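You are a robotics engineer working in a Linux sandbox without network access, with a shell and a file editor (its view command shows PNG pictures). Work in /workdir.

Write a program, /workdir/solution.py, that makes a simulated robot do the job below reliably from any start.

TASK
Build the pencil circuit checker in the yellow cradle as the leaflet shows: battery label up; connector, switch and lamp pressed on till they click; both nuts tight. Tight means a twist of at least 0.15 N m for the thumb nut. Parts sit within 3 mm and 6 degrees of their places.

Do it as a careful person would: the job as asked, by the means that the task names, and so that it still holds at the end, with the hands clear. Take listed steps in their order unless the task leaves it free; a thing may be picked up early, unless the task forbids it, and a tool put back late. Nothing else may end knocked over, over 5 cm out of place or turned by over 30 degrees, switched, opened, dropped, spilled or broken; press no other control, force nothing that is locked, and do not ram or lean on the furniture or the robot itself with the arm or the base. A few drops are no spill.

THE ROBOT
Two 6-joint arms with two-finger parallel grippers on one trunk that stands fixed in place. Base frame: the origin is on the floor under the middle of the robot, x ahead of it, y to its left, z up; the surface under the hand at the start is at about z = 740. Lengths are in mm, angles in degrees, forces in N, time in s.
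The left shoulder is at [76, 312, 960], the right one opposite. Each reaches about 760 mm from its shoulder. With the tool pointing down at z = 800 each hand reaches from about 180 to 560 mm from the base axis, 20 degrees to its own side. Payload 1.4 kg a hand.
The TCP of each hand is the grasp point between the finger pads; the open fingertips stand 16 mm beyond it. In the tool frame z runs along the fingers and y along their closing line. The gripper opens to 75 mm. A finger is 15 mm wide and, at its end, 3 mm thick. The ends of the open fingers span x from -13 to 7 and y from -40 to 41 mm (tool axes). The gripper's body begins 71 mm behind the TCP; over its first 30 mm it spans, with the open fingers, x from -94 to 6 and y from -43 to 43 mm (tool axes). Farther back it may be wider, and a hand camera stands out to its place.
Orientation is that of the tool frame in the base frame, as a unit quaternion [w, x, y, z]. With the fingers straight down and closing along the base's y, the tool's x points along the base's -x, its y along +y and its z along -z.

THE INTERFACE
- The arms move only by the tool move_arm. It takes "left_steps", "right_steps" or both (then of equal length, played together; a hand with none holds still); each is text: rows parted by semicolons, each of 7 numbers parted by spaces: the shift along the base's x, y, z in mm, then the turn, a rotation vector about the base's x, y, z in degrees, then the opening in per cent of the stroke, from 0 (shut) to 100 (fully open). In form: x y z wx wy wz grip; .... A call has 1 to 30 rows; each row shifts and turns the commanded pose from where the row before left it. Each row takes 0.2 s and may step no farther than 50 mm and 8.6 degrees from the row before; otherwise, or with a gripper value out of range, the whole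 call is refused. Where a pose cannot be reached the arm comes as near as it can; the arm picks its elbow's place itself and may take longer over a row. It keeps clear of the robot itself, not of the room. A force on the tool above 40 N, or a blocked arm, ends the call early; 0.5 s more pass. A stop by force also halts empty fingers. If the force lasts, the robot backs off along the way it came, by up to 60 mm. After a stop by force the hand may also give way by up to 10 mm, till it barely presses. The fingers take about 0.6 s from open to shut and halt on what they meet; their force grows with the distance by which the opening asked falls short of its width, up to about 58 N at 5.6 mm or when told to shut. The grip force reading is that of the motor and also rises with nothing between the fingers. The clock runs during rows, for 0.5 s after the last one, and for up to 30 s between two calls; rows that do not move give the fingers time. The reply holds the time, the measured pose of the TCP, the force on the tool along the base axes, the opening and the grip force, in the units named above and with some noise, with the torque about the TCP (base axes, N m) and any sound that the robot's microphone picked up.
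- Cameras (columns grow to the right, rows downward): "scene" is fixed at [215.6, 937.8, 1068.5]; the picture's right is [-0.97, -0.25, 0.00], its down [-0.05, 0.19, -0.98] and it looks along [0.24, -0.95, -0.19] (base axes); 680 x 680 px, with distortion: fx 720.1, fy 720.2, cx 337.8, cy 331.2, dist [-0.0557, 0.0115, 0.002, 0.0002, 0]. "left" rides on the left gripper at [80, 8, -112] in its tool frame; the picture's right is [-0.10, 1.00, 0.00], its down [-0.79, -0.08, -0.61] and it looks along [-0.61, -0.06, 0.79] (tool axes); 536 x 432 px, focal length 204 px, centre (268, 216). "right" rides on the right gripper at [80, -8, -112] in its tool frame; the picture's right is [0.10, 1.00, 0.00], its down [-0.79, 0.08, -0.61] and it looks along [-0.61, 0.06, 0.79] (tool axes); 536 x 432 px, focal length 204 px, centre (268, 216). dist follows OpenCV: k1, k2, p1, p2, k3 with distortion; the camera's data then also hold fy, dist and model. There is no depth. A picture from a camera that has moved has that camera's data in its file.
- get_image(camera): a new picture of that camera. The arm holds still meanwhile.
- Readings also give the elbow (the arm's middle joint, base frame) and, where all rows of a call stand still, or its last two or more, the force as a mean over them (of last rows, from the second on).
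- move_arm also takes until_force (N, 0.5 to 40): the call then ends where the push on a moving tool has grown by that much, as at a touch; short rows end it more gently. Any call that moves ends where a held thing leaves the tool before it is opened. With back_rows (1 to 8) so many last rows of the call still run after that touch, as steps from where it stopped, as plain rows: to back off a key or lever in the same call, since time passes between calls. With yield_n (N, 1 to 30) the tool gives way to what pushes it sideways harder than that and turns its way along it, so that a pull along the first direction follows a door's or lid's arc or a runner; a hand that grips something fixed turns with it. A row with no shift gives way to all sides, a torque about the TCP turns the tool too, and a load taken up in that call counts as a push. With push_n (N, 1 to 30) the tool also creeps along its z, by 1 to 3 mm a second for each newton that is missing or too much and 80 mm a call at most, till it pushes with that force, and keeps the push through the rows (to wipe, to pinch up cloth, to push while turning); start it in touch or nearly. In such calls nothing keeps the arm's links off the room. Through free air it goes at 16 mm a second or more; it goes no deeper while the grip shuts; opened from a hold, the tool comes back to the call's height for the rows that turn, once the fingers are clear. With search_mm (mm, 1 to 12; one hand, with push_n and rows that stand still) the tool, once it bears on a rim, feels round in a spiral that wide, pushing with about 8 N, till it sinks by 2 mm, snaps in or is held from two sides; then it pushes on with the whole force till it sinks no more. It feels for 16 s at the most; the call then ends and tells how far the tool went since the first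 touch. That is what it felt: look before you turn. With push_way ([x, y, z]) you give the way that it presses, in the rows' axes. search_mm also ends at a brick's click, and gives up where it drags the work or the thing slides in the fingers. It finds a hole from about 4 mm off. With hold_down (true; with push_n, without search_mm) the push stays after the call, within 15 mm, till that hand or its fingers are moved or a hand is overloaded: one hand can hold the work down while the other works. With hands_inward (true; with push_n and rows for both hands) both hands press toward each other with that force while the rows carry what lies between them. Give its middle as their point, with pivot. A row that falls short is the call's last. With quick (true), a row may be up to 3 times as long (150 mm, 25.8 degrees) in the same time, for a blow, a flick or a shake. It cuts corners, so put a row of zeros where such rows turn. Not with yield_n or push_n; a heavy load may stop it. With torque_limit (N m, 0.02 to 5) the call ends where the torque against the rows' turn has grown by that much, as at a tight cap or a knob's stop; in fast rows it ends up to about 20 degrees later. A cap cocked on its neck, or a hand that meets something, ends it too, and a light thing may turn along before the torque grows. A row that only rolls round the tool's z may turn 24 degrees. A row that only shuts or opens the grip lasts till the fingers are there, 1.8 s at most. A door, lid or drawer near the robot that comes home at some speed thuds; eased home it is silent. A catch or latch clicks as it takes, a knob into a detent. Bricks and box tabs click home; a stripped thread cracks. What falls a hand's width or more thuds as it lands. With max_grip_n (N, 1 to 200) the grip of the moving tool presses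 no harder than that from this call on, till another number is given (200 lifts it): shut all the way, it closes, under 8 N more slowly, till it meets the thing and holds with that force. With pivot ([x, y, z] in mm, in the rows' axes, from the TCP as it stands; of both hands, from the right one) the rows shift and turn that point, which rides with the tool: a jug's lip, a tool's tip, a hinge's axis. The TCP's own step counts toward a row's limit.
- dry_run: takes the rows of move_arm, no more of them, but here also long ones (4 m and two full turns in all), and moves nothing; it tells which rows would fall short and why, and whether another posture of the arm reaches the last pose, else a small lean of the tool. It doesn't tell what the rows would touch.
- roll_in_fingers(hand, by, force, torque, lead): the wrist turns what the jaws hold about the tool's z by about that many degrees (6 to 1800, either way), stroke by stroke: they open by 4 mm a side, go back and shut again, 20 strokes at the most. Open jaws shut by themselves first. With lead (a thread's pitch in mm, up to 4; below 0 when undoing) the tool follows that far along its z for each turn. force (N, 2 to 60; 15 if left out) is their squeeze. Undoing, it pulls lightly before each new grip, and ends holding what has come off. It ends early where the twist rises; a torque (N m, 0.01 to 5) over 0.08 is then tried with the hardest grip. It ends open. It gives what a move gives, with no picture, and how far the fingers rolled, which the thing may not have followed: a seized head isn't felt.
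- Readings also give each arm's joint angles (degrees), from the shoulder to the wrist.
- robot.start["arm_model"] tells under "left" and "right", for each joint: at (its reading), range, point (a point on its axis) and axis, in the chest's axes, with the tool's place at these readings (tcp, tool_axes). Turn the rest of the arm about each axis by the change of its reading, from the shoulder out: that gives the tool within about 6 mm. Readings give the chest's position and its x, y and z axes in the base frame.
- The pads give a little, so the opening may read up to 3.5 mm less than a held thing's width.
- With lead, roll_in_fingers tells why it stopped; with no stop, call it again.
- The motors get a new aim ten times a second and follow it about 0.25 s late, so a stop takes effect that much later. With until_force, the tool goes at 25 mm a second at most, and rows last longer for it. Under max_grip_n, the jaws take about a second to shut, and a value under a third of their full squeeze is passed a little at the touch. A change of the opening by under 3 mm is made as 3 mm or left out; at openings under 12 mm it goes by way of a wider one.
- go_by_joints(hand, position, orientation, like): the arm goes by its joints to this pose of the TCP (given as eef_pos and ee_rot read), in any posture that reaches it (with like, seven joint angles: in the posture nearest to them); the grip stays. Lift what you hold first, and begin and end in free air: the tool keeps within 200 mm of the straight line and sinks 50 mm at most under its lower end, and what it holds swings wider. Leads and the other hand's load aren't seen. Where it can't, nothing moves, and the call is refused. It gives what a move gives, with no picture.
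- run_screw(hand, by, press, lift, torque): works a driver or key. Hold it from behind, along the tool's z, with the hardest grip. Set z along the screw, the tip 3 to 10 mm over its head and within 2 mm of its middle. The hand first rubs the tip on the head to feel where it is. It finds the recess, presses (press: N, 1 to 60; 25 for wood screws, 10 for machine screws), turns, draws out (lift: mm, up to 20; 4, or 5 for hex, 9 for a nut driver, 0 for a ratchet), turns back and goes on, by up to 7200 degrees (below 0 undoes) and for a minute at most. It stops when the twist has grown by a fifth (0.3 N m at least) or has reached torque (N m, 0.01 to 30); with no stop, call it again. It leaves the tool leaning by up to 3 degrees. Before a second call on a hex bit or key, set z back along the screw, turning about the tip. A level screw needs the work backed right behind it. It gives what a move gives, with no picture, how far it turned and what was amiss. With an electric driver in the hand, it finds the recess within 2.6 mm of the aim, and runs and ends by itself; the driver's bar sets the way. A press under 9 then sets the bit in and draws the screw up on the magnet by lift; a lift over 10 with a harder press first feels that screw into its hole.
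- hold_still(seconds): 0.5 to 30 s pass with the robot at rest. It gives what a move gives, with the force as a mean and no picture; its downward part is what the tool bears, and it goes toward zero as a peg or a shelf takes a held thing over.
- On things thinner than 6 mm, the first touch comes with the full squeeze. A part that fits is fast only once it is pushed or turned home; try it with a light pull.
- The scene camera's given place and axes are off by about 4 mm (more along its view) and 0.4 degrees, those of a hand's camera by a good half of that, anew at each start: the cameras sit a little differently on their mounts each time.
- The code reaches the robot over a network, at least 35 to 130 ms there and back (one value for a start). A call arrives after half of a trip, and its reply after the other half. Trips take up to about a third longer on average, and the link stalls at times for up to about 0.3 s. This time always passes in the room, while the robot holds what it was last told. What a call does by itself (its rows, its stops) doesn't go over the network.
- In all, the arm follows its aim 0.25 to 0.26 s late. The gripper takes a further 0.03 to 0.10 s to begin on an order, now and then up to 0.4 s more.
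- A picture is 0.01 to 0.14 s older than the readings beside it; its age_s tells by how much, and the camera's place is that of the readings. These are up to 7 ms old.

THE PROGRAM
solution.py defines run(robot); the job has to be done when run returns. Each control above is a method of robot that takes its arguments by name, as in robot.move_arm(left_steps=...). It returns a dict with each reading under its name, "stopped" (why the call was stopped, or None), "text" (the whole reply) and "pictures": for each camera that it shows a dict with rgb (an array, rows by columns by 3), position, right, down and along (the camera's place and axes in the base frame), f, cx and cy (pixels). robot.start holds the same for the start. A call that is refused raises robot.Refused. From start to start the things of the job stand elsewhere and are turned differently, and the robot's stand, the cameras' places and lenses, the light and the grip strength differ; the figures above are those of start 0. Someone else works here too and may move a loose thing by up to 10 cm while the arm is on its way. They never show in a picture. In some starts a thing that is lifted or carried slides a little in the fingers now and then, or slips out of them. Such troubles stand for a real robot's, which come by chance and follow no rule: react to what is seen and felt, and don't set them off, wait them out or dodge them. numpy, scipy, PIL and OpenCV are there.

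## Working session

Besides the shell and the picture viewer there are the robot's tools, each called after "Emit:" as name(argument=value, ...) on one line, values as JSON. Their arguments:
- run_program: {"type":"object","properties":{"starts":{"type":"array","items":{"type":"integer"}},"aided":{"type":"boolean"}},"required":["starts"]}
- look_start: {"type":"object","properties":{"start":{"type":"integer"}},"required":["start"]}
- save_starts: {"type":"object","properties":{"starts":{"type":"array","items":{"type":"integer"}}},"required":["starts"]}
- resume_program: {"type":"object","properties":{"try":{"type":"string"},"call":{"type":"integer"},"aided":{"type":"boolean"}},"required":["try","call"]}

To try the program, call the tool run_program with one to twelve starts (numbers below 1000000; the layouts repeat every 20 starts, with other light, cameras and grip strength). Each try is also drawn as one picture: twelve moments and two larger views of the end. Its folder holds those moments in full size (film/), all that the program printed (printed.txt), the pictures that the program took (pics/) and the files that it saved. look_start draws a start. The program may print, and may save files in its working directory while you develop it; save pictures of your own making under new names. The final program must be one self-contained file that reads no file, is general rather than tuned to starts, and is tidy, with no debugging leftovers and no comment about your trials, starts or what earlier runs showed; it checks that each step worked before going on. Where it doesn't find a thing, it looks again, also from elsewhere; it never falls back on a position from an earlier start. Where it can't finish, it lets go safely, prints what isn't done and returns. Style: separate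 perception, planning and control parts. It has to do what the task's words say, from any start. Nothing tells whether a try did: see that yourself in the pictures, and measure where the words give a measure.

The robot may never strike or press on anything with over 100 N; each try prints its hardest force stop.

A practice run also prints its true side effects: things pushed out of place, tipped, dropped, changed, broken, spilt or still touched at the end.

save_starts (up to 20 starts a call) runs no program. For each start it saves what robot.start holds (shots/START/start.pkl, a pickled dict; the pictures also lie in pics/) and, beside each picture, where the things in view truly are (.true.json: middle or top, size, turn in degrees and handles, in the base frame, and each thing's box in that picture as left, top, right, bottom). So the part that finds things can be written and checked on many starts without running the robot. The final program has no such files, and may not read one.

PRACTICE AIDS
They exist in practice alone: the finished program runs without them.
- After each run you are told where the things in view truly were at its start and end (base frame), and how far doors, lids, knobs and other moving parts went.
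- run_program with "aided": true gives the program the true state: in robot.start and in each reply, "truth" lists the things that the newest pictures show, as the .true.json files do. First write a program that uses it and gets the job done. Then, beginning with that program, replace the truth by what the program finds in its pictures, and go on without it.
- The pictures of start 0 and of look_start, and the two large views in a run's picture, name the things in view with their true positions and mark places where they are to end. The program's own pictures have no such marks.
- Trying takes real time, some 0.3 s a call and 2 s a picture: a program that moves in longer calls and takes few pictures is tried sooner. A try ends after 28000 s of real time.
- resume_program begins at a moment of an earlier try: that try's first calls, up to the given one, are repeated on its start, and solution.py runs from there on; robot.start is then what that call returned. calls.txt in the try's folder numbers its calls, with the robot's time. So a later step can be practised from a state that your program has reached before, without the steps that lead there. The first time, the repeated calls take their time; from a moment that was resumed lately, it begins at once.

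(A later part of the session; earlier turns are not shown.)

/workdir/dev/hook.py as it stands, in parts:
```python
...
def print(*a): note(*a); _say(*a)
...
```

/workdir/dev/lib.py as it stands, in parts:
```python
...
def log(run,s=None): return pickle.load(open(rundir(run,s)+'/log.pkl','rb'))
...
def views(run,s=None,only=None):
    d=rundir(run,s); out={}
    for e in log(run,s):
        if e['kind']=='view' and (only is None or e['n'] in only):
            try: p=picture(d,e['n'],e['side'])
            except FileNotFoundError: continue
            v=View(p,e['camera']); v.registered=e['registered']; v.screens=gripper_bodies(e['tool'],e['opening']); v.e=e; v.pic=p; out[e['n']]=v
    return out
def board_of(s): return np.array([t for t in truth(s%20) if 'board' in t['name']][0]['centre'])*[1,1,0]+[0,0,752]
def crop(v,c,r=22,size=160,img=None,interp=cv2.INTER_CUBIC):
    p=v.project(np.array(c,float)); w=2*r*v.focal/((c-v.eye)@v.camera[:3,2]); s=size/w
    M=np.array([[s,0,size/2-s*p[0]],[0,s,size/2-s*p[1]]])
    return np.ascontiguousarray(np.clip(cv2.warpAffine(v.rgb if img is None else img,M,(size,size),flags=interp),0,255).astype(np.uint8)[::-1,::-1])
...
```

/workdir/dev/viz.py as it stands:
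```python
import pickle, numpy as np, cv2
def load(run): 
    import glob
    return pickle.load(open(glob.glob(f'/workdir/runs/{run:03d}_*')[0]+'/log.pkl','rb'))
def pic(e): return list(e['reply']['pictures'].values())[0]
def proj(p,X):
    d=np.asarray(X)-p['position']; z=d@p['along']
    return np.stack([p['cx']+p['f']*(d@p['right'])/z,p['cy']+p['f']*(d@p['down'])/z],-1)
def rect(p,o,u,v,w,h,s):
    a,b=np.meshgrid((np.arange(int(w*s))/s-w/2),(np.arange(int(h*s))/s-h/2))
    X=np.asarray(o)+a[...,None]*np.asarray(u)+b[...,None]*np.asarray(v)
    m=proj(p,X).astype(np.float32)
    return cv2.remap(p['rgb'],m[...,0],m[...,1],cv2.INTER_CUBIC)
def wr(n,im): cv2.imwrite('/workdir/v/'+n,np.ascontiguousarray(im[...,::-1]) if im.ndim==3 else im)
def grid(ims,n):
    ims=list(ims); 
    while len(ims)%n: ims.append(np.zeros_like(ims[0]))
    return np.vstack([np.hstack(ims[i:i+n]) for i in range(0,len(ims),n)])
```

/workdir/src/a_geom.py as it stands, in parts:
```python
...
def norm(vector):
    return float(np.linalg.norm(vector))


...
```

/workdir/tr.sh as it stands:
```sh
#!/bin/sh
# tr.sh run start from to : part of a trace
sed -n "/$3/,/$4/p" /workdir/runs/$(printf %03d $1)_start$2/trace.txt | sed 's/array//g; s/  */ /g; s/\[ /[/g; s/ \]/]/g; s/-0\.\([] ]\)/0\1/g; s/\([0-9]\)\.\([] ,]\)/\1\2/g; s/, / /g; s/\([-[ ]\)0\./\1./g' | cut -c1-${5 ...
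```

View /workdir/runs/010_start5/film.png

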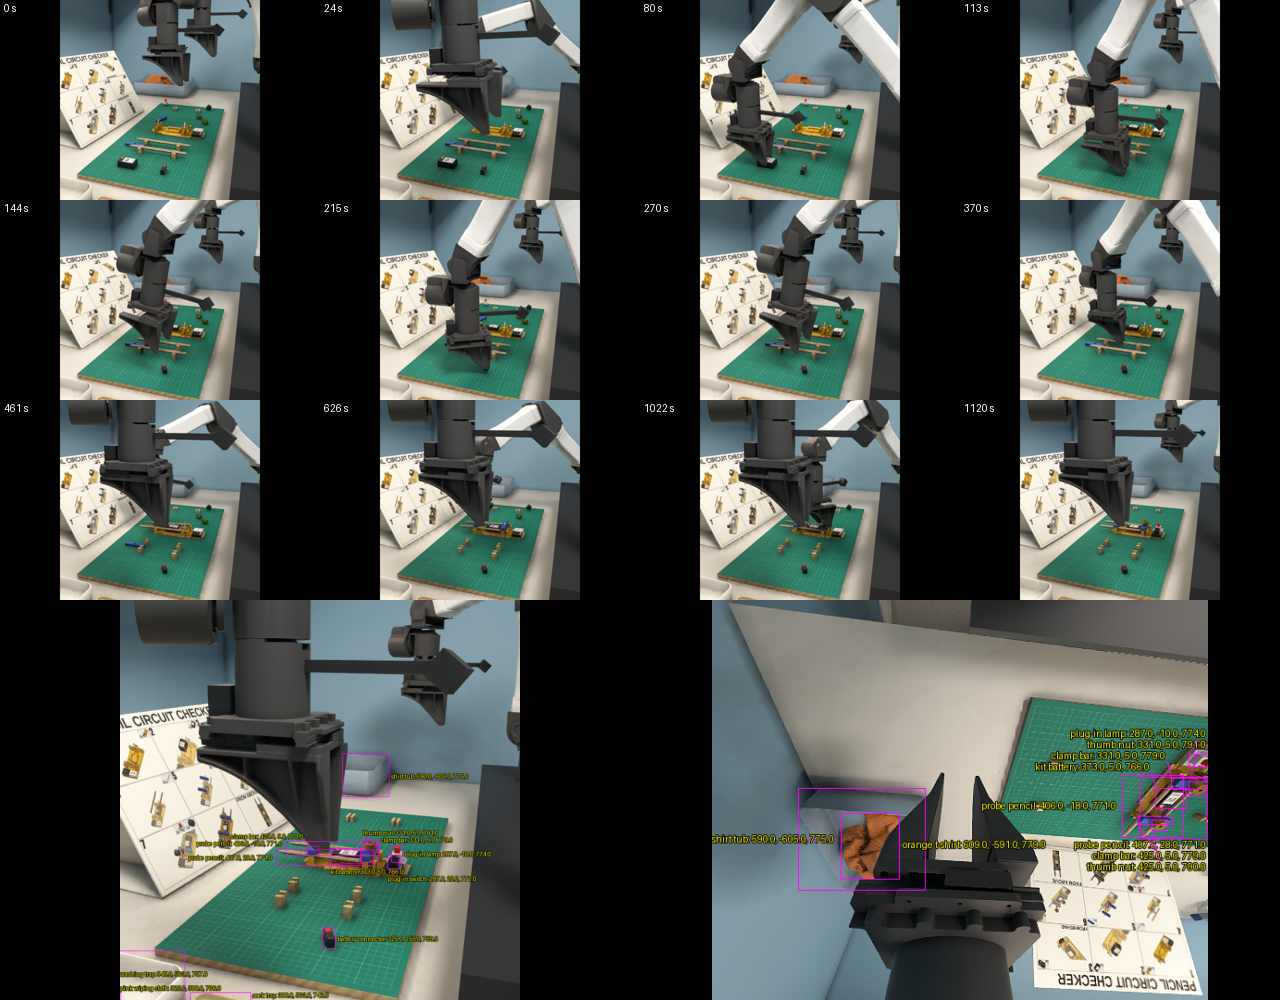

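```bash
cd /workdir
./tr.sh 10 5 "STEP far thumb" "STEP near thumb" 420 | grep -E "roll_in|lowered|^\[|FITTED" | head -9;  ./tr.sh 10 5 "STEP switch" "STEP lamp" 200 | sed -n '/lowered/,$p' | grep -v look | head -14; for s in 5 10 19; do grep -E "^  #[0-9]+ t=" runs/010_start$s/trace.txt | tail -1 | cut -c1-24;  ./tr.sh 10 $s "STEP right" "XXX" | grep -E "FITTED|press" | awk '/press/{p=$0} /FITTED/{print $0, p; p=""}'; done
```

```text
 lowered [-.75 .51 -3.58 -.2 .18 .06]
 #361 t=626/1041 r roll_in_fingers [0 0 0 0 0 0] g0 {'hand': 'right' 'by': 1800 'lead': 1 'torque': .22} F [.68 .7 .27] T [.0 .02 .03] w 32.1 .1 {'fingers rolled': 875.0 'strokes': 8}
[47.93 -3.54 50]
 #363 t=691/1142 r roll_in_fingers [0 0 0 0 0 0] g0 {'hand': 'right' 'by': 1800 'lead': 1 'torque': .22} F [-.87 -.82 -.21] T [.0 -.01 .02] w 35.4 .0 {'fingers rolled': 860.0 'strokes': 7}
[49.37 -5.45 53.89]
 #365 t=745/1235 r roll_in_fingers [0 0 0 0 0 0] g0 {'hand': 'right' 'by': 1800 'lead': 1 'torque': .22} F [.25 .17 .13] T [.01 -.01 -.02] w .0 26.9 {'stopped': 'the grip shut on nothing' 'fingers rolled': 428.0 'strokes': 4}
[63.24 11.92 48.24]
 #367 t=747/1238 r roll_in_fingers [0 0 0 0 0 0] g0 {'hand': 'right' 'by': 1800 'lead': 1 'torque': .22} F [.12 .11 -.04] T [.0 -.01 -.01] w .0 26.6 {'stopped': 'the jaws are shut and hold nothing' 'fingers rolled': .0 'strokes': 0}
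 FITTED far thumb nut [-.34 -.64 0 0 0 2.39] .60
 lowered [-.75 -.5 -1.68 -.13 -.07 -.03]
 #430 t=1058/1745 r 4 [-1 .5 -7.3 -.1 .3 0] g8 F [-.27 1.08 13.33] T [.0 .04 -.04] w 15.1 38.8 
 press 4 [-.71 .01 -3.95 -.1 .04 .03]
 #432 t=1060/1749 r 3 [-1.5 .4 -2.4 .1 .3 0] g8 F [.18 .84 12.57] T [-.04 .03 -.06] w 15.1 38.9 {'heard': 'snap'}
 press 8 [-.72 .14 -.83 .11 -.06 .09]
 #434 t=1061/1752 r 3 [-1.5 .4 -2.3 .2 .3 .1] g8 F [.7 1.86 16.7] T [-.04 .0 -.07] w 15.1 38.3 
 press 12 [-.67 .23 -.79 .03 .03 .11]
 #436 t=1063/1756 r 3 [-1.5 .5 -2.3 .2 .3 .1] g8 F [1.62 1.77 18.32] T [-.07 .03 -.03] w 15.1 38.9 
 press 16 [-.6 .26 -.62 -.18 .17 .11]
 #438 t=1064/1759 r 3 [-1.3 .6 -2.4 .1 .4 .1] g8 F [1.02 1.77 22.23] T [.0 .03 -.03] w 15.1 38.9 
 press 20 [-.57 .25 -.46 -.23 .2 .11]
 #440 t=1066/1762 r 3 [-1.2 .7 -2.4 0 .4 .1] g8 F [1.11 -.63 23.46] T [.06 .0 -.04] w 15.1 39.4 
 press 24 [-.54 .23 -.42 .08 .08 .07]
 #442 t=1067/1766 r 3 [-1.3 .4 -2.3 .2 .4 0] g8 F [.25 -.37 25.76] T [.05 -.06 -.06] w 15.1 38.7 
  #486 t=1120/1861 r 21 
 FITTED right pencil [-1.23 .78 0 0 0 -.02] .63 
 FITTED left pencil [-.04 .64 0 0 0 .23] .67 
 FITTED far clamp bar [1.02 -.03 0 0 0 .37] .61 
 FITTED near clamp bar [.19 -.5 0 0 0 -4.37] .52 
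 FITTED far thumb nut [-.34 -.64 0 0 0 2.39] .60 
 FITTED near thumb nut [.24 .86 0 0 0 1.16] .49 
 FITTED switch [.01 .42 0 0 0 -.13] .46  press 32 [-.44 .21 -.32 -.03 .22 .04]
 FITTED lamp [.64 .04 0 0 0 1.11] .53  press 32 [-.01 -.29 -.62 .04 .14 -.01]
  #570 t=1361/2233 r 26 
 FITTED right pencil [-.88 .59 0 0 0 -.07] .53 
 FITTED left pencil [-.17 .41 0 0 0 -.13] .55 
 FITTED far clamp bar [.48 -.2 0 0 0 .11] .57 
 FITTED near clamp bar [.25 .21 0 0 0 -1.33] .23 
 FITTED far thumb nut [.04 .58 0 0 0 -1.44] .39 
 FITTED near thumb nut [-.28 .07 0 0 0 -.84] .45 
 FITTED switch [.21 .59 0 0 0 1.02] .47  press 32 [.05 -1.27 -.4 -.5 .04 .12]
 FITTED lamp [.48 -.28 0 0 0 .31] .58  press 32 [.13 -.58 -.6 -.34 .18 .01]
  #414 t=1056/1742 r 26 
 FITTED right pencil [-.36 -.23 0 0 0 -.17] .58 
 FITTED left pencil [-.38 0 0 0 0 .01] .61 
 FITTED far clamp bar [.5 .04 0 0 0 .14] .71 
 FITTED near clamp bar [.29 .25 0 0 0 1.61] .68 
 FITTED far thumb nut [-.68 .41 0 0 0 -1.05] .60 
 FITTED near thumb nut [-.17 .49 0 0 0 2.33] .48 
 FITTED switch [-.34 .27 0 0 0 1.58] .50  press 32 [.02 .2 -.43 .16 -.08 -.09]
 FITTED lamp [.29 .08 0 0 0 1.29] .58  press 32 [-.34 .61 -1.15 .09 .26 -.02]
```

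```bash
cd /workdir && python3 - <<'E'
exec(open('dev/lib.py').read())
for s in (5,10,19):
    L=log(10,s); b=board_of(s); out=[]
    for i,e in enumerate(L):
        if e['kind']=='move' and 'by' in e['kw']:
            r=e['reply']
            if s==5 and e['n']==361: print(r['text'][:200],'...',r['text'][-250:])
            nut=lambda x:min([t for t in x['truth'] if 'nut' in t['name']],key=lambda t:norm(t['centre']-b-x['tool'][:3,3]),default=None)
            f=lambda t:t and '(%d,%d,%d)'%(t['foot_top_z'][0]-752,t['yaw'],t['tilt'])
            if 'by' not in L[i-2].get('kw',{}): out.append('\n'+str(f(nut(L[i-1]))))
            out.append('%d/%d%s%s'%(r['fingers rolled'],r['strokes'],' '+r['stopped'][:45] if r['stopped'] else '',r.get('heard','')))
            if L[i+1]['kind']=='view': out.append(f(nut(L[i+1])))
    print(s,*out)
vs=views(10,5); n=max(vs); v=vs[n]
ims=[crop(vs[k],np.array([0,0,20.]),65,500) for k in (53,360,n)]
vs=views(10,10); ks=[k for k in vs if norm(vs[k].e['tool'][:2,3])<10 and k>35][:5]; print(ks)
ims+=[crop(vs[k],np.array([0,0,20.]),65,500) for k in ks[-3:]]
wr('a.png',grid(ims,3))
E
./tr.sh 10 10 "STEP battery" "STEP conn" | grep -E "gripped|watch|line up|lowered|FITT" | head -20
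```

```text
t: 626.3
left_eef_pos: [274.4, 436.2, 964.6]
left_ee_rot: [0.032, 0.017, 0.999, 0.004]
left_ft_force: [-0.2, 0.7, 0.2]
left_mean force: [-0.23, 0.04, 0.1]
left_ft_torque: [0.02, 0.0, 0.04]
left_grippe ... t_grip_force: 0.1
right_joint angles: [45.6, 54.2, 0.0, 65.6, 52.1, 99.3, -23.4]
right_elbow: [224.0, -133.1, 1113.8]
chest position: [-0.0, -0.1, 960.0]
chest axes: [[1.0, 0.0, 0.0], [0.0, 1.0, 0.0], [0.0, 0.0, 1.0]]
fingers rolled: 875.0
strokes: 8
5 
(42,22,3) 875/8 (35,-153,0) 860/7 (32,66,0) 428/4 the grip shut on nothing (31,82,0) 0/0 the jaws are shut, and hold nothing 
(39,-98,4) 1100/7 (35,-116,0) 425/8 the twist at the wrist rose to the torque ask (33,58,0) 202/4 the twist at the wrist rose to the torque ask (32,-175,0) 143/6 the twist at the wrist rose to the torque ask
10 
(41,175,5) 970/6 (34,-56,0) 543/6 (33,59,0) 1/2 the twist at the wrist rose to the torque ask (33,47,0) 700/6 the twist at the wrist rose to the torque ask 
(38,82,4) 980/6 (34,-160,0) 542/6 (33,-24,0) 570/4 (31,149,0) 1/1 the grip shut on nothing
19 
(38,85,2) 950/6 (35,-131,0) 900/6 (32,50,0) 395/5 the twist at the wrist rose to the torque ask (31,65,0) 177/3 the grip shut on nothing 
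(41,112,4) 950/6 (35,-118,0) 720/5 (33,-117,0) 385/5 the grip shut on nothing (31,-159,0) 0/0 the jaws are shut, and hold nothing
[46, 48, 50, 52, 54]
 gripped [.49 -.07 -1.38 -.07 .41 .06] .48 moved [.33 .57 -.18]
 watch [-.48 1.7 37] in hand [0 -.03 -.16 .04 -.49 -.08] .48 .41
 watch [-2.52 .17 22.48] in hand [0 -.02 .59 -.05 1 .26] .47 .44
 line up [.12 -.17 2.72 -.51 -.9 -.17]
 watch [-2.66 .34 24.59] in hand [0 -.03 .16 .03 .29 -.02] .46 .44
 line up [.26 -.34 .61 -.13 -.47 .03]
 watch [-3.21 -.03 25.28] in hand [0 .03 -.01 -.1 .03 .17] .48 .43
 line up [.81 .03 -.08 -.11 0 .03]
 watch [-2.95 1.06 24.43] in hand [0 -.05 .12 .1 .13 -.23] .46 .42
 line up [.55 -1.06 .77 0 .15 -.28]
 watch [-1.03 -.03 27.46] in hand [0 .03 -.18 -.04 -.26 .13] .48 .43
 line up [-1.37 .03 -2.26 .07 .13 .18]
 watch [-3.01 1.89 24.63] in hand [0 -.05 .05 .14 .08 -.27] .46 .43
 line up [.61 -1.89 .57 .03 -.18 -.11]
 watch [-2.12 1.38 20.62] in hand [.01 -.04 .29 .12 .41 .03] .45 .44
 lowered [-.28 -1.38 -.92 .16 -.57 -.08]
 watch [-2.07 1.19 18.22] in hand [0 -.01 -.06 .04 -.05 .01] .49 .46
 lowered [-.33 -1.19 -5.52 .47 -.1 -.07]
 FITTED battery [1.24 -.02 0 0 0 -.11] .44
```

View /workdir/v/a.png

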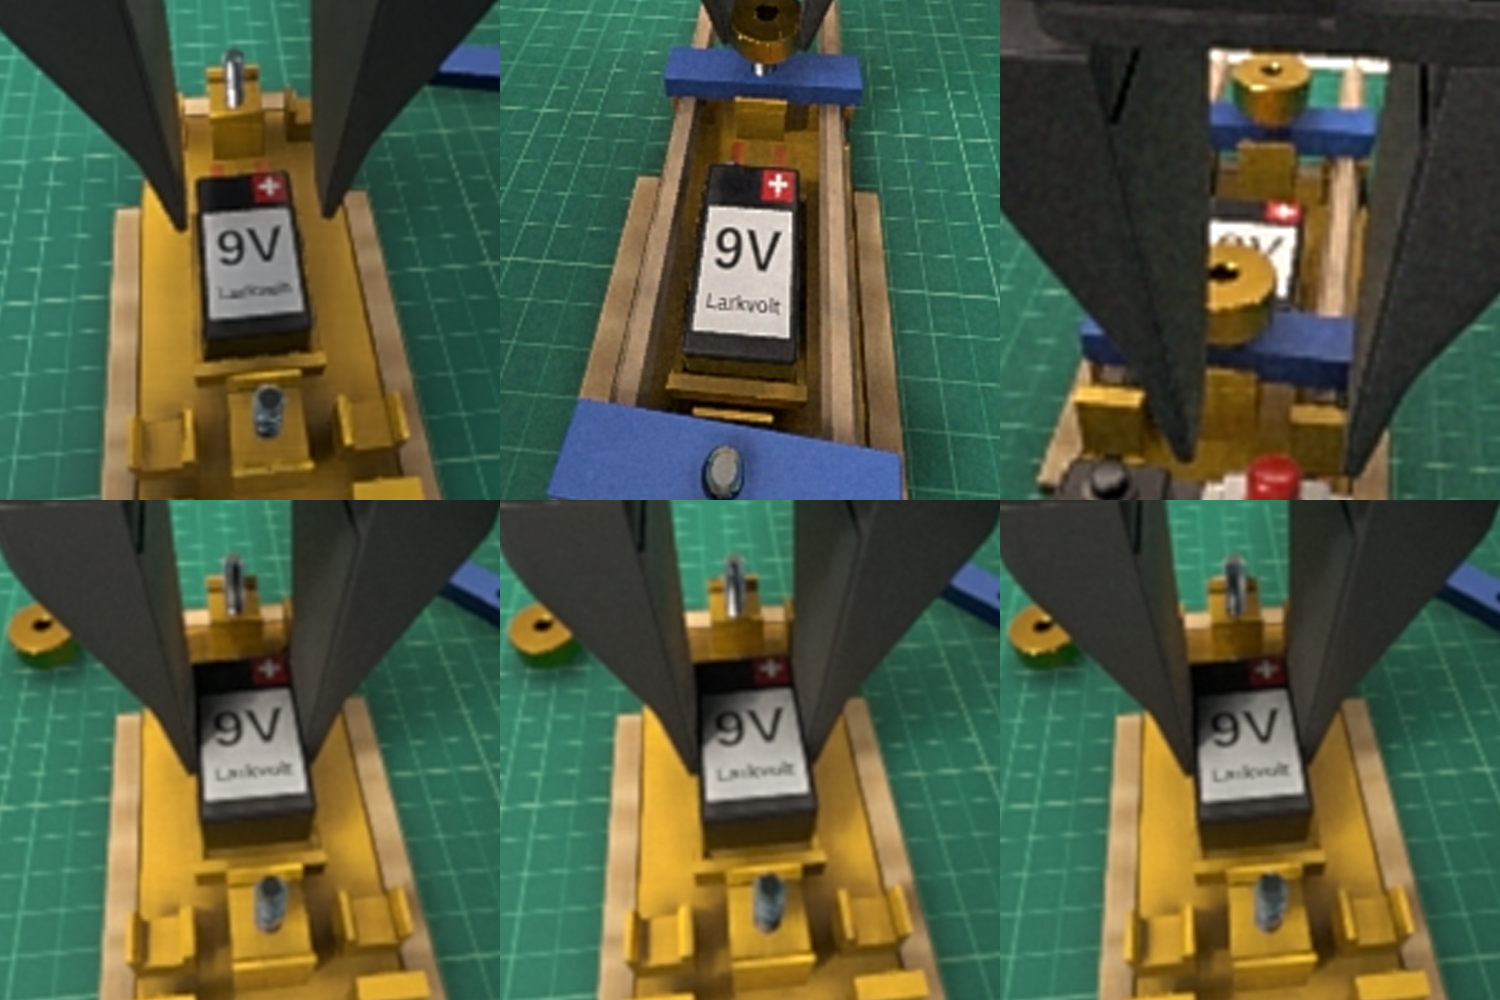

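```bash
cd /workdir && ls && wc -l src/*.py dev/*.py && cat build.sh
```

```text
__pycache__
build.sh
dev
pics
runs
shots
solution.py
src
start0
tab.py
tr.sh
v
   141 src/a_geom.py
   186 src/b_models.py
   160 src/c_view.py
   166 src/d_mat.py
   159 src/e_find.py
    42 src/e_world.py
   120 src/f_arm.py
   214 src/g_plan.py
   142 src/h_hand.py
   306 src/i_job.py
    36 dev/base.py
    18 dev/exp_dry.py
    23 dev/exp_stiff.py
    28 dev/exp_survey.py
    29 dev/f1.py
    29 dev/f2.py
    56 dev/f3.py
    27 dev/f4.py
    12 dev/f5.py
    52 dev/fitdims.py
    35 dev/hook.py
    28 dev/kin.py
    55 dev/lib.py
    85 dev/loc0.py
    16 dev/reach.py
    16 dev/s1.py
    13 dev/t1.py
    11 dev/t2.py
    11 dev/t3.py
    12 dev/t4.py
     9 dev/t5.py
    16 dev/t6.py
    26 dev/t7.py
    18 dev/t8.py
    41 dev/t9.py
    36 dev/tri.py
    18 dev/viz.py
  2392 total
#!/bin/sh
# build.sh [extra files]: src + extras + dev hooks
cd /workdir; cat src/*.py "$@" dev/hook.py > solution.py; python3 -m py_compile solution.py
```

```bash
cd /workdir && cat src/a_geom.py src/b_models.py
```

```text
"""Builds the pencil circuit checker in its cradle.

The arms' own readings are several degrees off, so every hand picture is registered to the
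grid printed on the work mat.  Cradle, fingers and parts are then measured by fitting solid
models to the picture, and each move is corrected by what the camera sees.

Lengths are in mm and angles in degrees.  A pose is a 4 x 4 matrix.  Unless said otherwise,
poses are in the mat frame: origin in the middle of the mat's surface, z up, x along the cradle
from its sockets to its far stud.
"""
import collections
import functools
import itertools

import cv2
import numpy as np
from scipy.spatial import ConvexHull
from scipy.spatial.transform import Rotation

# ======================================================================================
# Geometry
# ======================================================================================


def rot(vector):
    """Rotation matrix of a rotation vector."""
    return cv2.Rodrigues(np.radians(np.asarray(vector, float)))[0]


def rot_vector(matrix):
    return np.degrees(Rotation.from_matrix(matrix[:3, :3]).as_rotvec())


def pose(place=(0, 0, 0), turn=(0, 0, 0)):
    """Pose from a place and a rotation vector or matrix."""
    result = np.eye(4)
    result[:3, :3] = rot(turn) if np.ndim(turn) == 1 else turn
    result[:3, 3] = place
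    return result


def inv(frame):
    return pose(-frame[:3, :3].T @ frame[:3, 3], frame[:3, :3].T)


def apply(frame, points):
    return np.asarray(points, float) @ frame[:3, :3].T + frame[:3, 3]


def shifted(frame, shift):
    return pose(frame[:3, 3] + shift, frame[:3, :3])


def raised(frame, height):
    return shifted(frame, (0, 0, height))


def moved(frame, step):
    """The pose after a shift and a turn about its own origin, both along the outer axes."""
    return pose(frame[:3, 3] + step[:3], rot(step[3:]) @ frame[:3, :3])


def step_between(start, end):
    return np.r_[end[:3, 3] - start[:3, 3], rot_vector(end[:3, :3] @ start[:3, :3].T)]


def pointing_down(place, yaw=0.0, pitch=0.0):
    """A tool pose with the fingers down, or pitched ahead, and the camera behind them."""
    return pose(place, rot((0, 0, yaw)) @ rot((0, 180 - pitch, 0)))


def yaw_of(frame, axis=0):
    return np.degrees(np.arctan2(frame[1, axis], frame[0, axis]))


def wrap(value, period=360.0):
    return (value + period / 2) % period - period / 2


def norm(vector):
    return float(np.linalg.norm(vector))


def unit(vectors):
    return vectors / np.maximum(np.linalg.norm(vectors, axis=-1, keepdims=True), 1e-9)


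class Solid:
    """A convex body of one colour, with its face planes and points along its edges."""

    def __init__(self, corners, colour, spacing=1.2):
        self.corners = np.array(corners, float)
        self.colour = colour
        hull = ConvexHull(self.corners)
        _, first, face = np.unique(hull.equations.round(3) + 0.0, axis=0, return_index=True,
                                   return_inverse=True)
        self.planes = hull.equations[first]
        samples = []
        for i, neighbours in enumerate(hull.neighbors):
            for k, j in enumerate(neighbours):
                if i < j and face[i] != face[j]:
                    a, b = self.corners[np.delete(hull.simplices[i], k)]
                    count = max(1, int(norm(b - a) / spacing))
                    rest = np.r_[unit(b - a), hull.equations[i, :3], hull.equations[j, :3]]
                    share = (np.arange(count)[:, None] + 0.5) / count
                    samples.append(np.c_[a + share * (b - a), np.tile(rest, (count, 1))])
        self.points, self.ways, self.side_a, self.side_b = np.hsplit(np.vstack(samples), 4)
        self.sharp = (self.side_a * self.side_b).sum(1) < 0.6

    def edges_seen(self, eye, creases):
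        """Which edge points lie on the outline or, if wanted, on creases facing the eye."""
        to_eye = unit(eye - self.points)
        a, b = (to_eye * self.side_a).sum(1), (to_eye * self.side_b).sum(1)
        return (a * b < 0) | (creases & self.sharp & (np.minimum(a, b) > 0.12))

    def entry(self, eye, rays):
        """For each ray, the multiple of it at which it enters the solid (inf if it misses)."""
        slope = self.planes[:, :3].astype(rays.dtype) @ rays.T
        slope[slope == 0] = 1e-9
        reach = (-self.planes[:, :3] @ eye - self.planes[:, 3]).astype(rays.dtype)[:, None] / slope
        enter = np.where(slope < 0, reach, 0).max(0).clip(0)
        leave = np.where(slope > 0, reach, np.inf).min(0)
        return np.where(enter < leave, enter, np.inf)

    def distance(self, points):
        """A lower bound on each point's distance from the solid; negative inside."""
        return (self.planes[:, :3] @ points.T + self.planes[:, 3:]).max(0)


def box(xs, ys, zs, colour, spacing=1.2):
    return Solid(list(itertools.product(xs, ys, zs)), colour, spacing)


def turned(profile, colour, centre=(0, 0), axis=2, sides=20, spacing=1.2):
    """A body of revolution from (height, radius) pairs."""
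    angles = np.arange(sides) * 2 * np.pi / sides
    corners = [(centre[0] + r * np.cos(a), centre[1] + r * np.sin(a), h)
               for h, r in profile for a in angles]
    return Solid(np.roll(corners, axis + 1, axis=1), colour, spacing)


# ======================================================================================
# Models of the kit, the work board and the gripper
# ======================================================================================

GREEN, BLACK, WHITE, RED, BLUE, YELLOW, WOOD, GREY = range(8)

GRID_PITCH = 10.0
HEAVY_LINE_AT = (0.0, 30.0)             # every fifth line from these is heavy
MAT_HALF = np.array([150.0, 330.0])
TABLE_LEVEL = -12.0
TABLE_IN_BASE = 740.0

STUDS_X = (-44.0, 50.0)
STUD_TOP = 42.0
THREAD_PITCH = 1.0
NOTCH_Y = 23.0
SOCKET_X = -88.0


def cradle_solids():
    solids = [box((-103, 60), (-29.7, 29.7), (0, 5), YELLOW),
              box((-103, -73), (0, 29.7), (5, 14), BLACK),
              box((-103, -73), (-29.7, 0), (5, 14), WHITE),
              box((-29.2, -26.3), (-15.8, 15.8), (5, 13.9), YELLOW)]
    for side in (1, -1):
        solids += [box((-26, 18), (13.8 * side, 15.7 * side), (5, 9), YELLOW),
                   box((-60.9, -56.6), (16.1 * side, 29.9 * side), (5, 22), YELLOW),
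                   box((23.2, 39.3), (5 * side, 9 * side), (5, 5.05), RED)]
        solids += [turned([(14, 2.05), (14.05, 2.05)], GREY, (SOCKET_X, y * side), sides=10) for y in (10, 20)]
    for x in STUDS_X:
        solids += [box((x - 9.7, x + 9.7), (-8, 8), (5, 22), YELLOW),
                   turned([(22, 2.95), (STUD_TOP - 0.8, 2.95), (STUD_TOP, 2.2)], GREY, (x, 0), sides=10)]
        for side in (1, -1):
            y = NOTCH_Y * side
            solids += [box((x + 7.7 * side, x + 9.7 * side), (-8, 8), (22, 26.8), YELLOW),
                       box((x - 5, x + 5), (y - 6.9, y + 6.9), (5, 15.5), YELLOW)]
            solids += [box((x - 5, x + 5), (y + 4.7 * lip, y + 6.9 * lip), (15.5, 21.2), YELLOW) for lip in (1, -1)]
    return solids


CRADLE_MIDDLE = np.array([-16.0, 0.0, 8.0])     # of its yellow area
JIG = [box((-71, 28), (30.3, 36.3), (0, 4), WOOD), box((-71, 28), (-36.3, -30.3), (0, 4), WOOD),
       box((-109.3, -103.3), (-22, 22), (0, 4), WOOD), box((60.3, 66.3), (-22, 22), (0, 4), WOOD)]
BOARD = [box(MAT_HALF[0] * np.array([-1, 1]), MAT_HALF[1] * np.array([-1, 1]), (TABLE_LEVEL, 0), GREEN)]

# Room that is left to the leaning leaflet behind the board and to the tubs beside it.
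KEEP_OUT = [Solid([(x, y, z) for y in (-320, 240) for x, z in ((186, 25), (303, 255), (400, 25))], WHITE),
            box((-250, 300), (430, 700), (TABLE_LEVEL, 85), WHITE),
            box((-250, 400), (-700, -460), (TABLE_LEVEL, 85), WHITE)]

UPRIGHT, UPSIDE_DOWN = (0, 0, 0), (180, 0, 0)
ON_SIDES = [(90, 0, 0), (-90, 0, 0)]
ON_ENDS = [(0, 90, 0), (0, -90, 0)]


class Kind:
    """A kind of thing.  Its first solid is the body that the fingers hold, about its origin.

    telltale: the colour by which it is looked for.
    rests: the turns in which it can lie on a level surface.
    twins: the turns that leave it looking and working the same.
    jaws: the axes along which the fingers may close on it.
    handles: the places along its x at which they may do so.
    """

    def __init__(self, name, solids, telltale, rests=(UPRIGHT,), twins=(), jaws=(0, 1, 2), handles=(0,)):
        self.name, self.solids, self.telltale, self.jaws, self.handles = name, solids, telltale, jaws, handles
        self.twins = [pose()] + [pose(turn=turn) for turn in twins]
        self.corners = np.vstack([solid.corners for solid in solids])
        self.radius = np.linalg.norm(self.corners, axis=1).max()
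        self.mark = next(solid for solid in solids if solid.colour == telltale).corners.mean(0)
        self.lies = []
        for rest, yaw in itertools.product(rests, range(0, 360, 15)):
            turn = rot((0, 0, yaw)) @ rot(rest)
            if all(self.angle_between(turn, other) > 10 for other in self.lies):
                self.lies.append(turn)

    def nearest_twin(self, frame, other):
        """The pose that is equivalent to frame and turned most like the other."""
        return frame @ max(self.twins, key=lambda twin: np.sum(frame[:3, :3] @ twin[:3, :3] * other[:3, :3]))

    def angle_between(self, turn, other):
        likeness = max(np.sum(turn[:3, :3] @ twin[:3, :3] * other[:3, :3]) for twin in self.twins)
        return np.degrees(np.arccos(np.clip((likeness - 1) / 2, -1, 1)))

    def resting(self, place, turn, level):
        """Its pose when it lies so turned on a surface at that level."""
        return pose((place[0], place[1], level - (self.corners @ turn[2]).min()), turn)


class Thing:
    def __init__(self, kind, frame):
        self.kind, self.frame = kind, frame

    @property
    def place(self):
        return self.frame[:3, 3]

    @property
    def body(self):
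        return self.kind.solids, self.frame


def plug(name, colour, top, telltale):
    pins = [turned([(-14, 0.7), (-12.8, 1.5), (-6, 1.5)], GREY, (x, 0), sides=8) for x in (-5, 5)]
    return Kind(name, [box((-9.85, 9.85), (-7.85, 7.85), (-5.9, 5.9), colour)] + top + pins, telltale,
                [UPRIGHT, ON_SIDES[0], ON_ENDS[0]], [(0, 0, 180)], jaws=(0, 1))


CRADLE = Kind("cradle", cradle_solids(), YELLOW)
BATTERY = Kind("battery",
               [box((-22.8, 22.8), (-12.9, 12.9), (-8.7, 8.7), BLACK),
                box((-18, 10.7), (-11.2, 11.2), (8.7, 8.75), WHITE),
                box((12, 21.6), (-11.8, -2.8), (8.7, 8.75), RED),
                turned([(22.8, 2.8), (25.6, 2.8)], GREY, (-6.35, 0), axis=0, sides=8),
                turned([(22.8, 4.0), (25.6, 4.0)], GREY, (6.35, 0), axis=0, sides=8)],
               BLACK, [UPRIGHT, UPSIDE_DOWN] + ON_SIDES + ON_ENDS)
CONNECTOR = Kind("connector",
                 [box((-4.2, 4.2), (-12.8, 12.8), (-7, 7), BLACK),
                  box((-3.9, 3.9), (-12.3, -3.1), (7, 7.05), RED),
                  turned([(-4.2, 3.8), (-5.6, 3.8)], GREY, (-6.35, 0), axis=0, sides=8),
                  turned([(-4.2, 2.6), (-5.6, 2.6)], GREY, (6.35, 0), axis=0, sides=8)],
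                 BLACK, [UPRIGHT, UPSIDE_DOWN] + ON_SIDES + ON_ENDS)
PENCIL = Kind("pencil", [turned([(-86, 4.05), (69, 4.05), (85, 0.4)], WOOD, axis=0, sides=6)],
              WOOD, twins=[(angle, 0, 0) for angle in range(60, 360, 60)], jaws=(1,),
              handles=(0, -10, -20, -32, -45, 35, 50))
BAR = Kind("clamp bar",
           [box((-31, 31), (-7, 7), (-4.45, 4.45), BLUE), turned([(-4.5, 3.55), (4.5, 3.55)], GREY, sides=12)],
           BLUE, [UPRIGHT, ON_SIDES[0]], [(0, 0, 180), (180, 0, 0), (0, 180, 0)], handles=(0, -17, 17, -25, 25))
NUT = Kind("thumb nut",
           [turned([(-4.9, 11), (4.9, 11)], YELLOW, sides=24), turned([(-9, 6.5), (-4.9, 6.5)], YELLOW, sides=12),
            turned([(-9.05, 3.1), (4.95, 3.1)], GREY, sides=12)],
           YELLOW, [UPRIGHT, UPSIDE_DOWN, ON_SIDES[0]], [(0, 0, angle) for angle in range(30, 360, 30)], jaws=(0, 1))
SWITCH = plug("switch", BLACK, [turned([(5.9, 5), (7.6, 5)], BLACK, sides=12),
                                turned([(7.6, 3.3), (11.8, 3.2)], BLACK, sides=12)], BLACK)
LAMP = plug("lamp", WHITE, [turned([(5.9, 5), (15, 4.8), (16.5, 3.8), (17, 2.3)], RED, sides=12)], RED)
PENCIL_REST = Kind("pencil rest",
                   [box((-5, 5), (-10, 10), (0, 14), WOOD), box((-5, 5), (5.2, 10), (14, 18), WOOD),
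                    box((-5, 5), (-10, -5.2), (14, 18), WOOD)], WOOD, twins=[(0, 0, 180)])
PLUG_REST = Kind("plug rest", [box((-13, 13), (2.6, 8), (0, 10), WOOD), box((-13, 13), (-8, -2.6), (0, 10), WOOD)],
                 WOOD, twins=[(0, 0, 180)])
PENCIL_REST_LEVEL = 14.0
PLUG_REST_LEVEL = 10.0
KIT = {BATTERY: 1, CONNECTOR: 1, PENCIL: 2, BAR: 2, NUT: 2, SWITCH: 1, LAMP: 1}

FULL_OPENING = 75.0
FINGER_TIP = 15.7
# A finger in tool axes: z, its front and back edges in x, and its thickness at the front.
FINGER_SECTIONS = [(FINGER_TIP, 5.5, -6.0, 2.9), (0.0, 7.4, -18.5, 4.1), (-15.0, 7.8, -28.5, 6.6),
                   (-30.0, 7.7, -41.5, 13.3), (-58.0, 8.4, -75.0, 23.6), (-72.0, 8.4, -94.0, 28.0)]
FINGER_RELIEF = (0.3, 0.3, 0.45, 1.25, 1.25, 1.25)
PALM = [box((-96, 12), (-66, 66), (-105, -66), BLACK), box((-82, -6), (-38, 38), (-270, -105), BLACK)]
CAMERA_BODY = [Solid(apply(pose((80, 0, -112), (0, -37.7, 0)), list(itertools.product((-22, 22), (-30, 30), (-26, 2)))),
                     BLACK)]

# The table and the robot's platform, trunk and shoulders, in the robot's base frame.
TABLE = [box((208, 1000), (-750, 750), (700, TABLE_IN_BASE), WHITE, spacing=50)]
TORSO = [box((-300, 176), (-425, 425), (700, 828), GREY, spacing=50),
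         turned([(828, 125), (1400, 125)], GREY, sides=10, spacing=50)]
TORSO += [turned([(828, 70), (1010, 70)], GREY, (60, y), sides=10, spacing=50) for y in (-300, 300)]


def finger_solids(side):
    rings = [[(x, side * y, z) for x, y in ((front, gap), (front, thick), (back, gap), (back, min(thick, 5.0)))]
             for (z, front, back, thick), gap in zip(FINGER_SECTIONS, FINGER_RELIEF)]
    return [Solid(lower + upper, BLACK) for lower, upper in zip(rings, rings[1:])]


FINGERS = {side: finger_solids(side) for side in (1, -1)}


def gripper_bodies(tool, opening):
    return [(FINGERS[side], tool @ pose((0, side * opening / 2, 0))) for side in FINGERS] + [(PALM, tool)]


def corners_of(bodies):
    return np.vstack([apply(frame, solid.corners) for solids, frame in bodies for solid in solids])


GRIPPER_CORNERS = corners_of(gripper_bodies(pose(), 30) + [(CAMERA_BODY, pose())])


def support_level(place):
    return 0.0 if np.all(np.abs(place[:2]) < MAT_HALF) else TABLE_LEVEL
```

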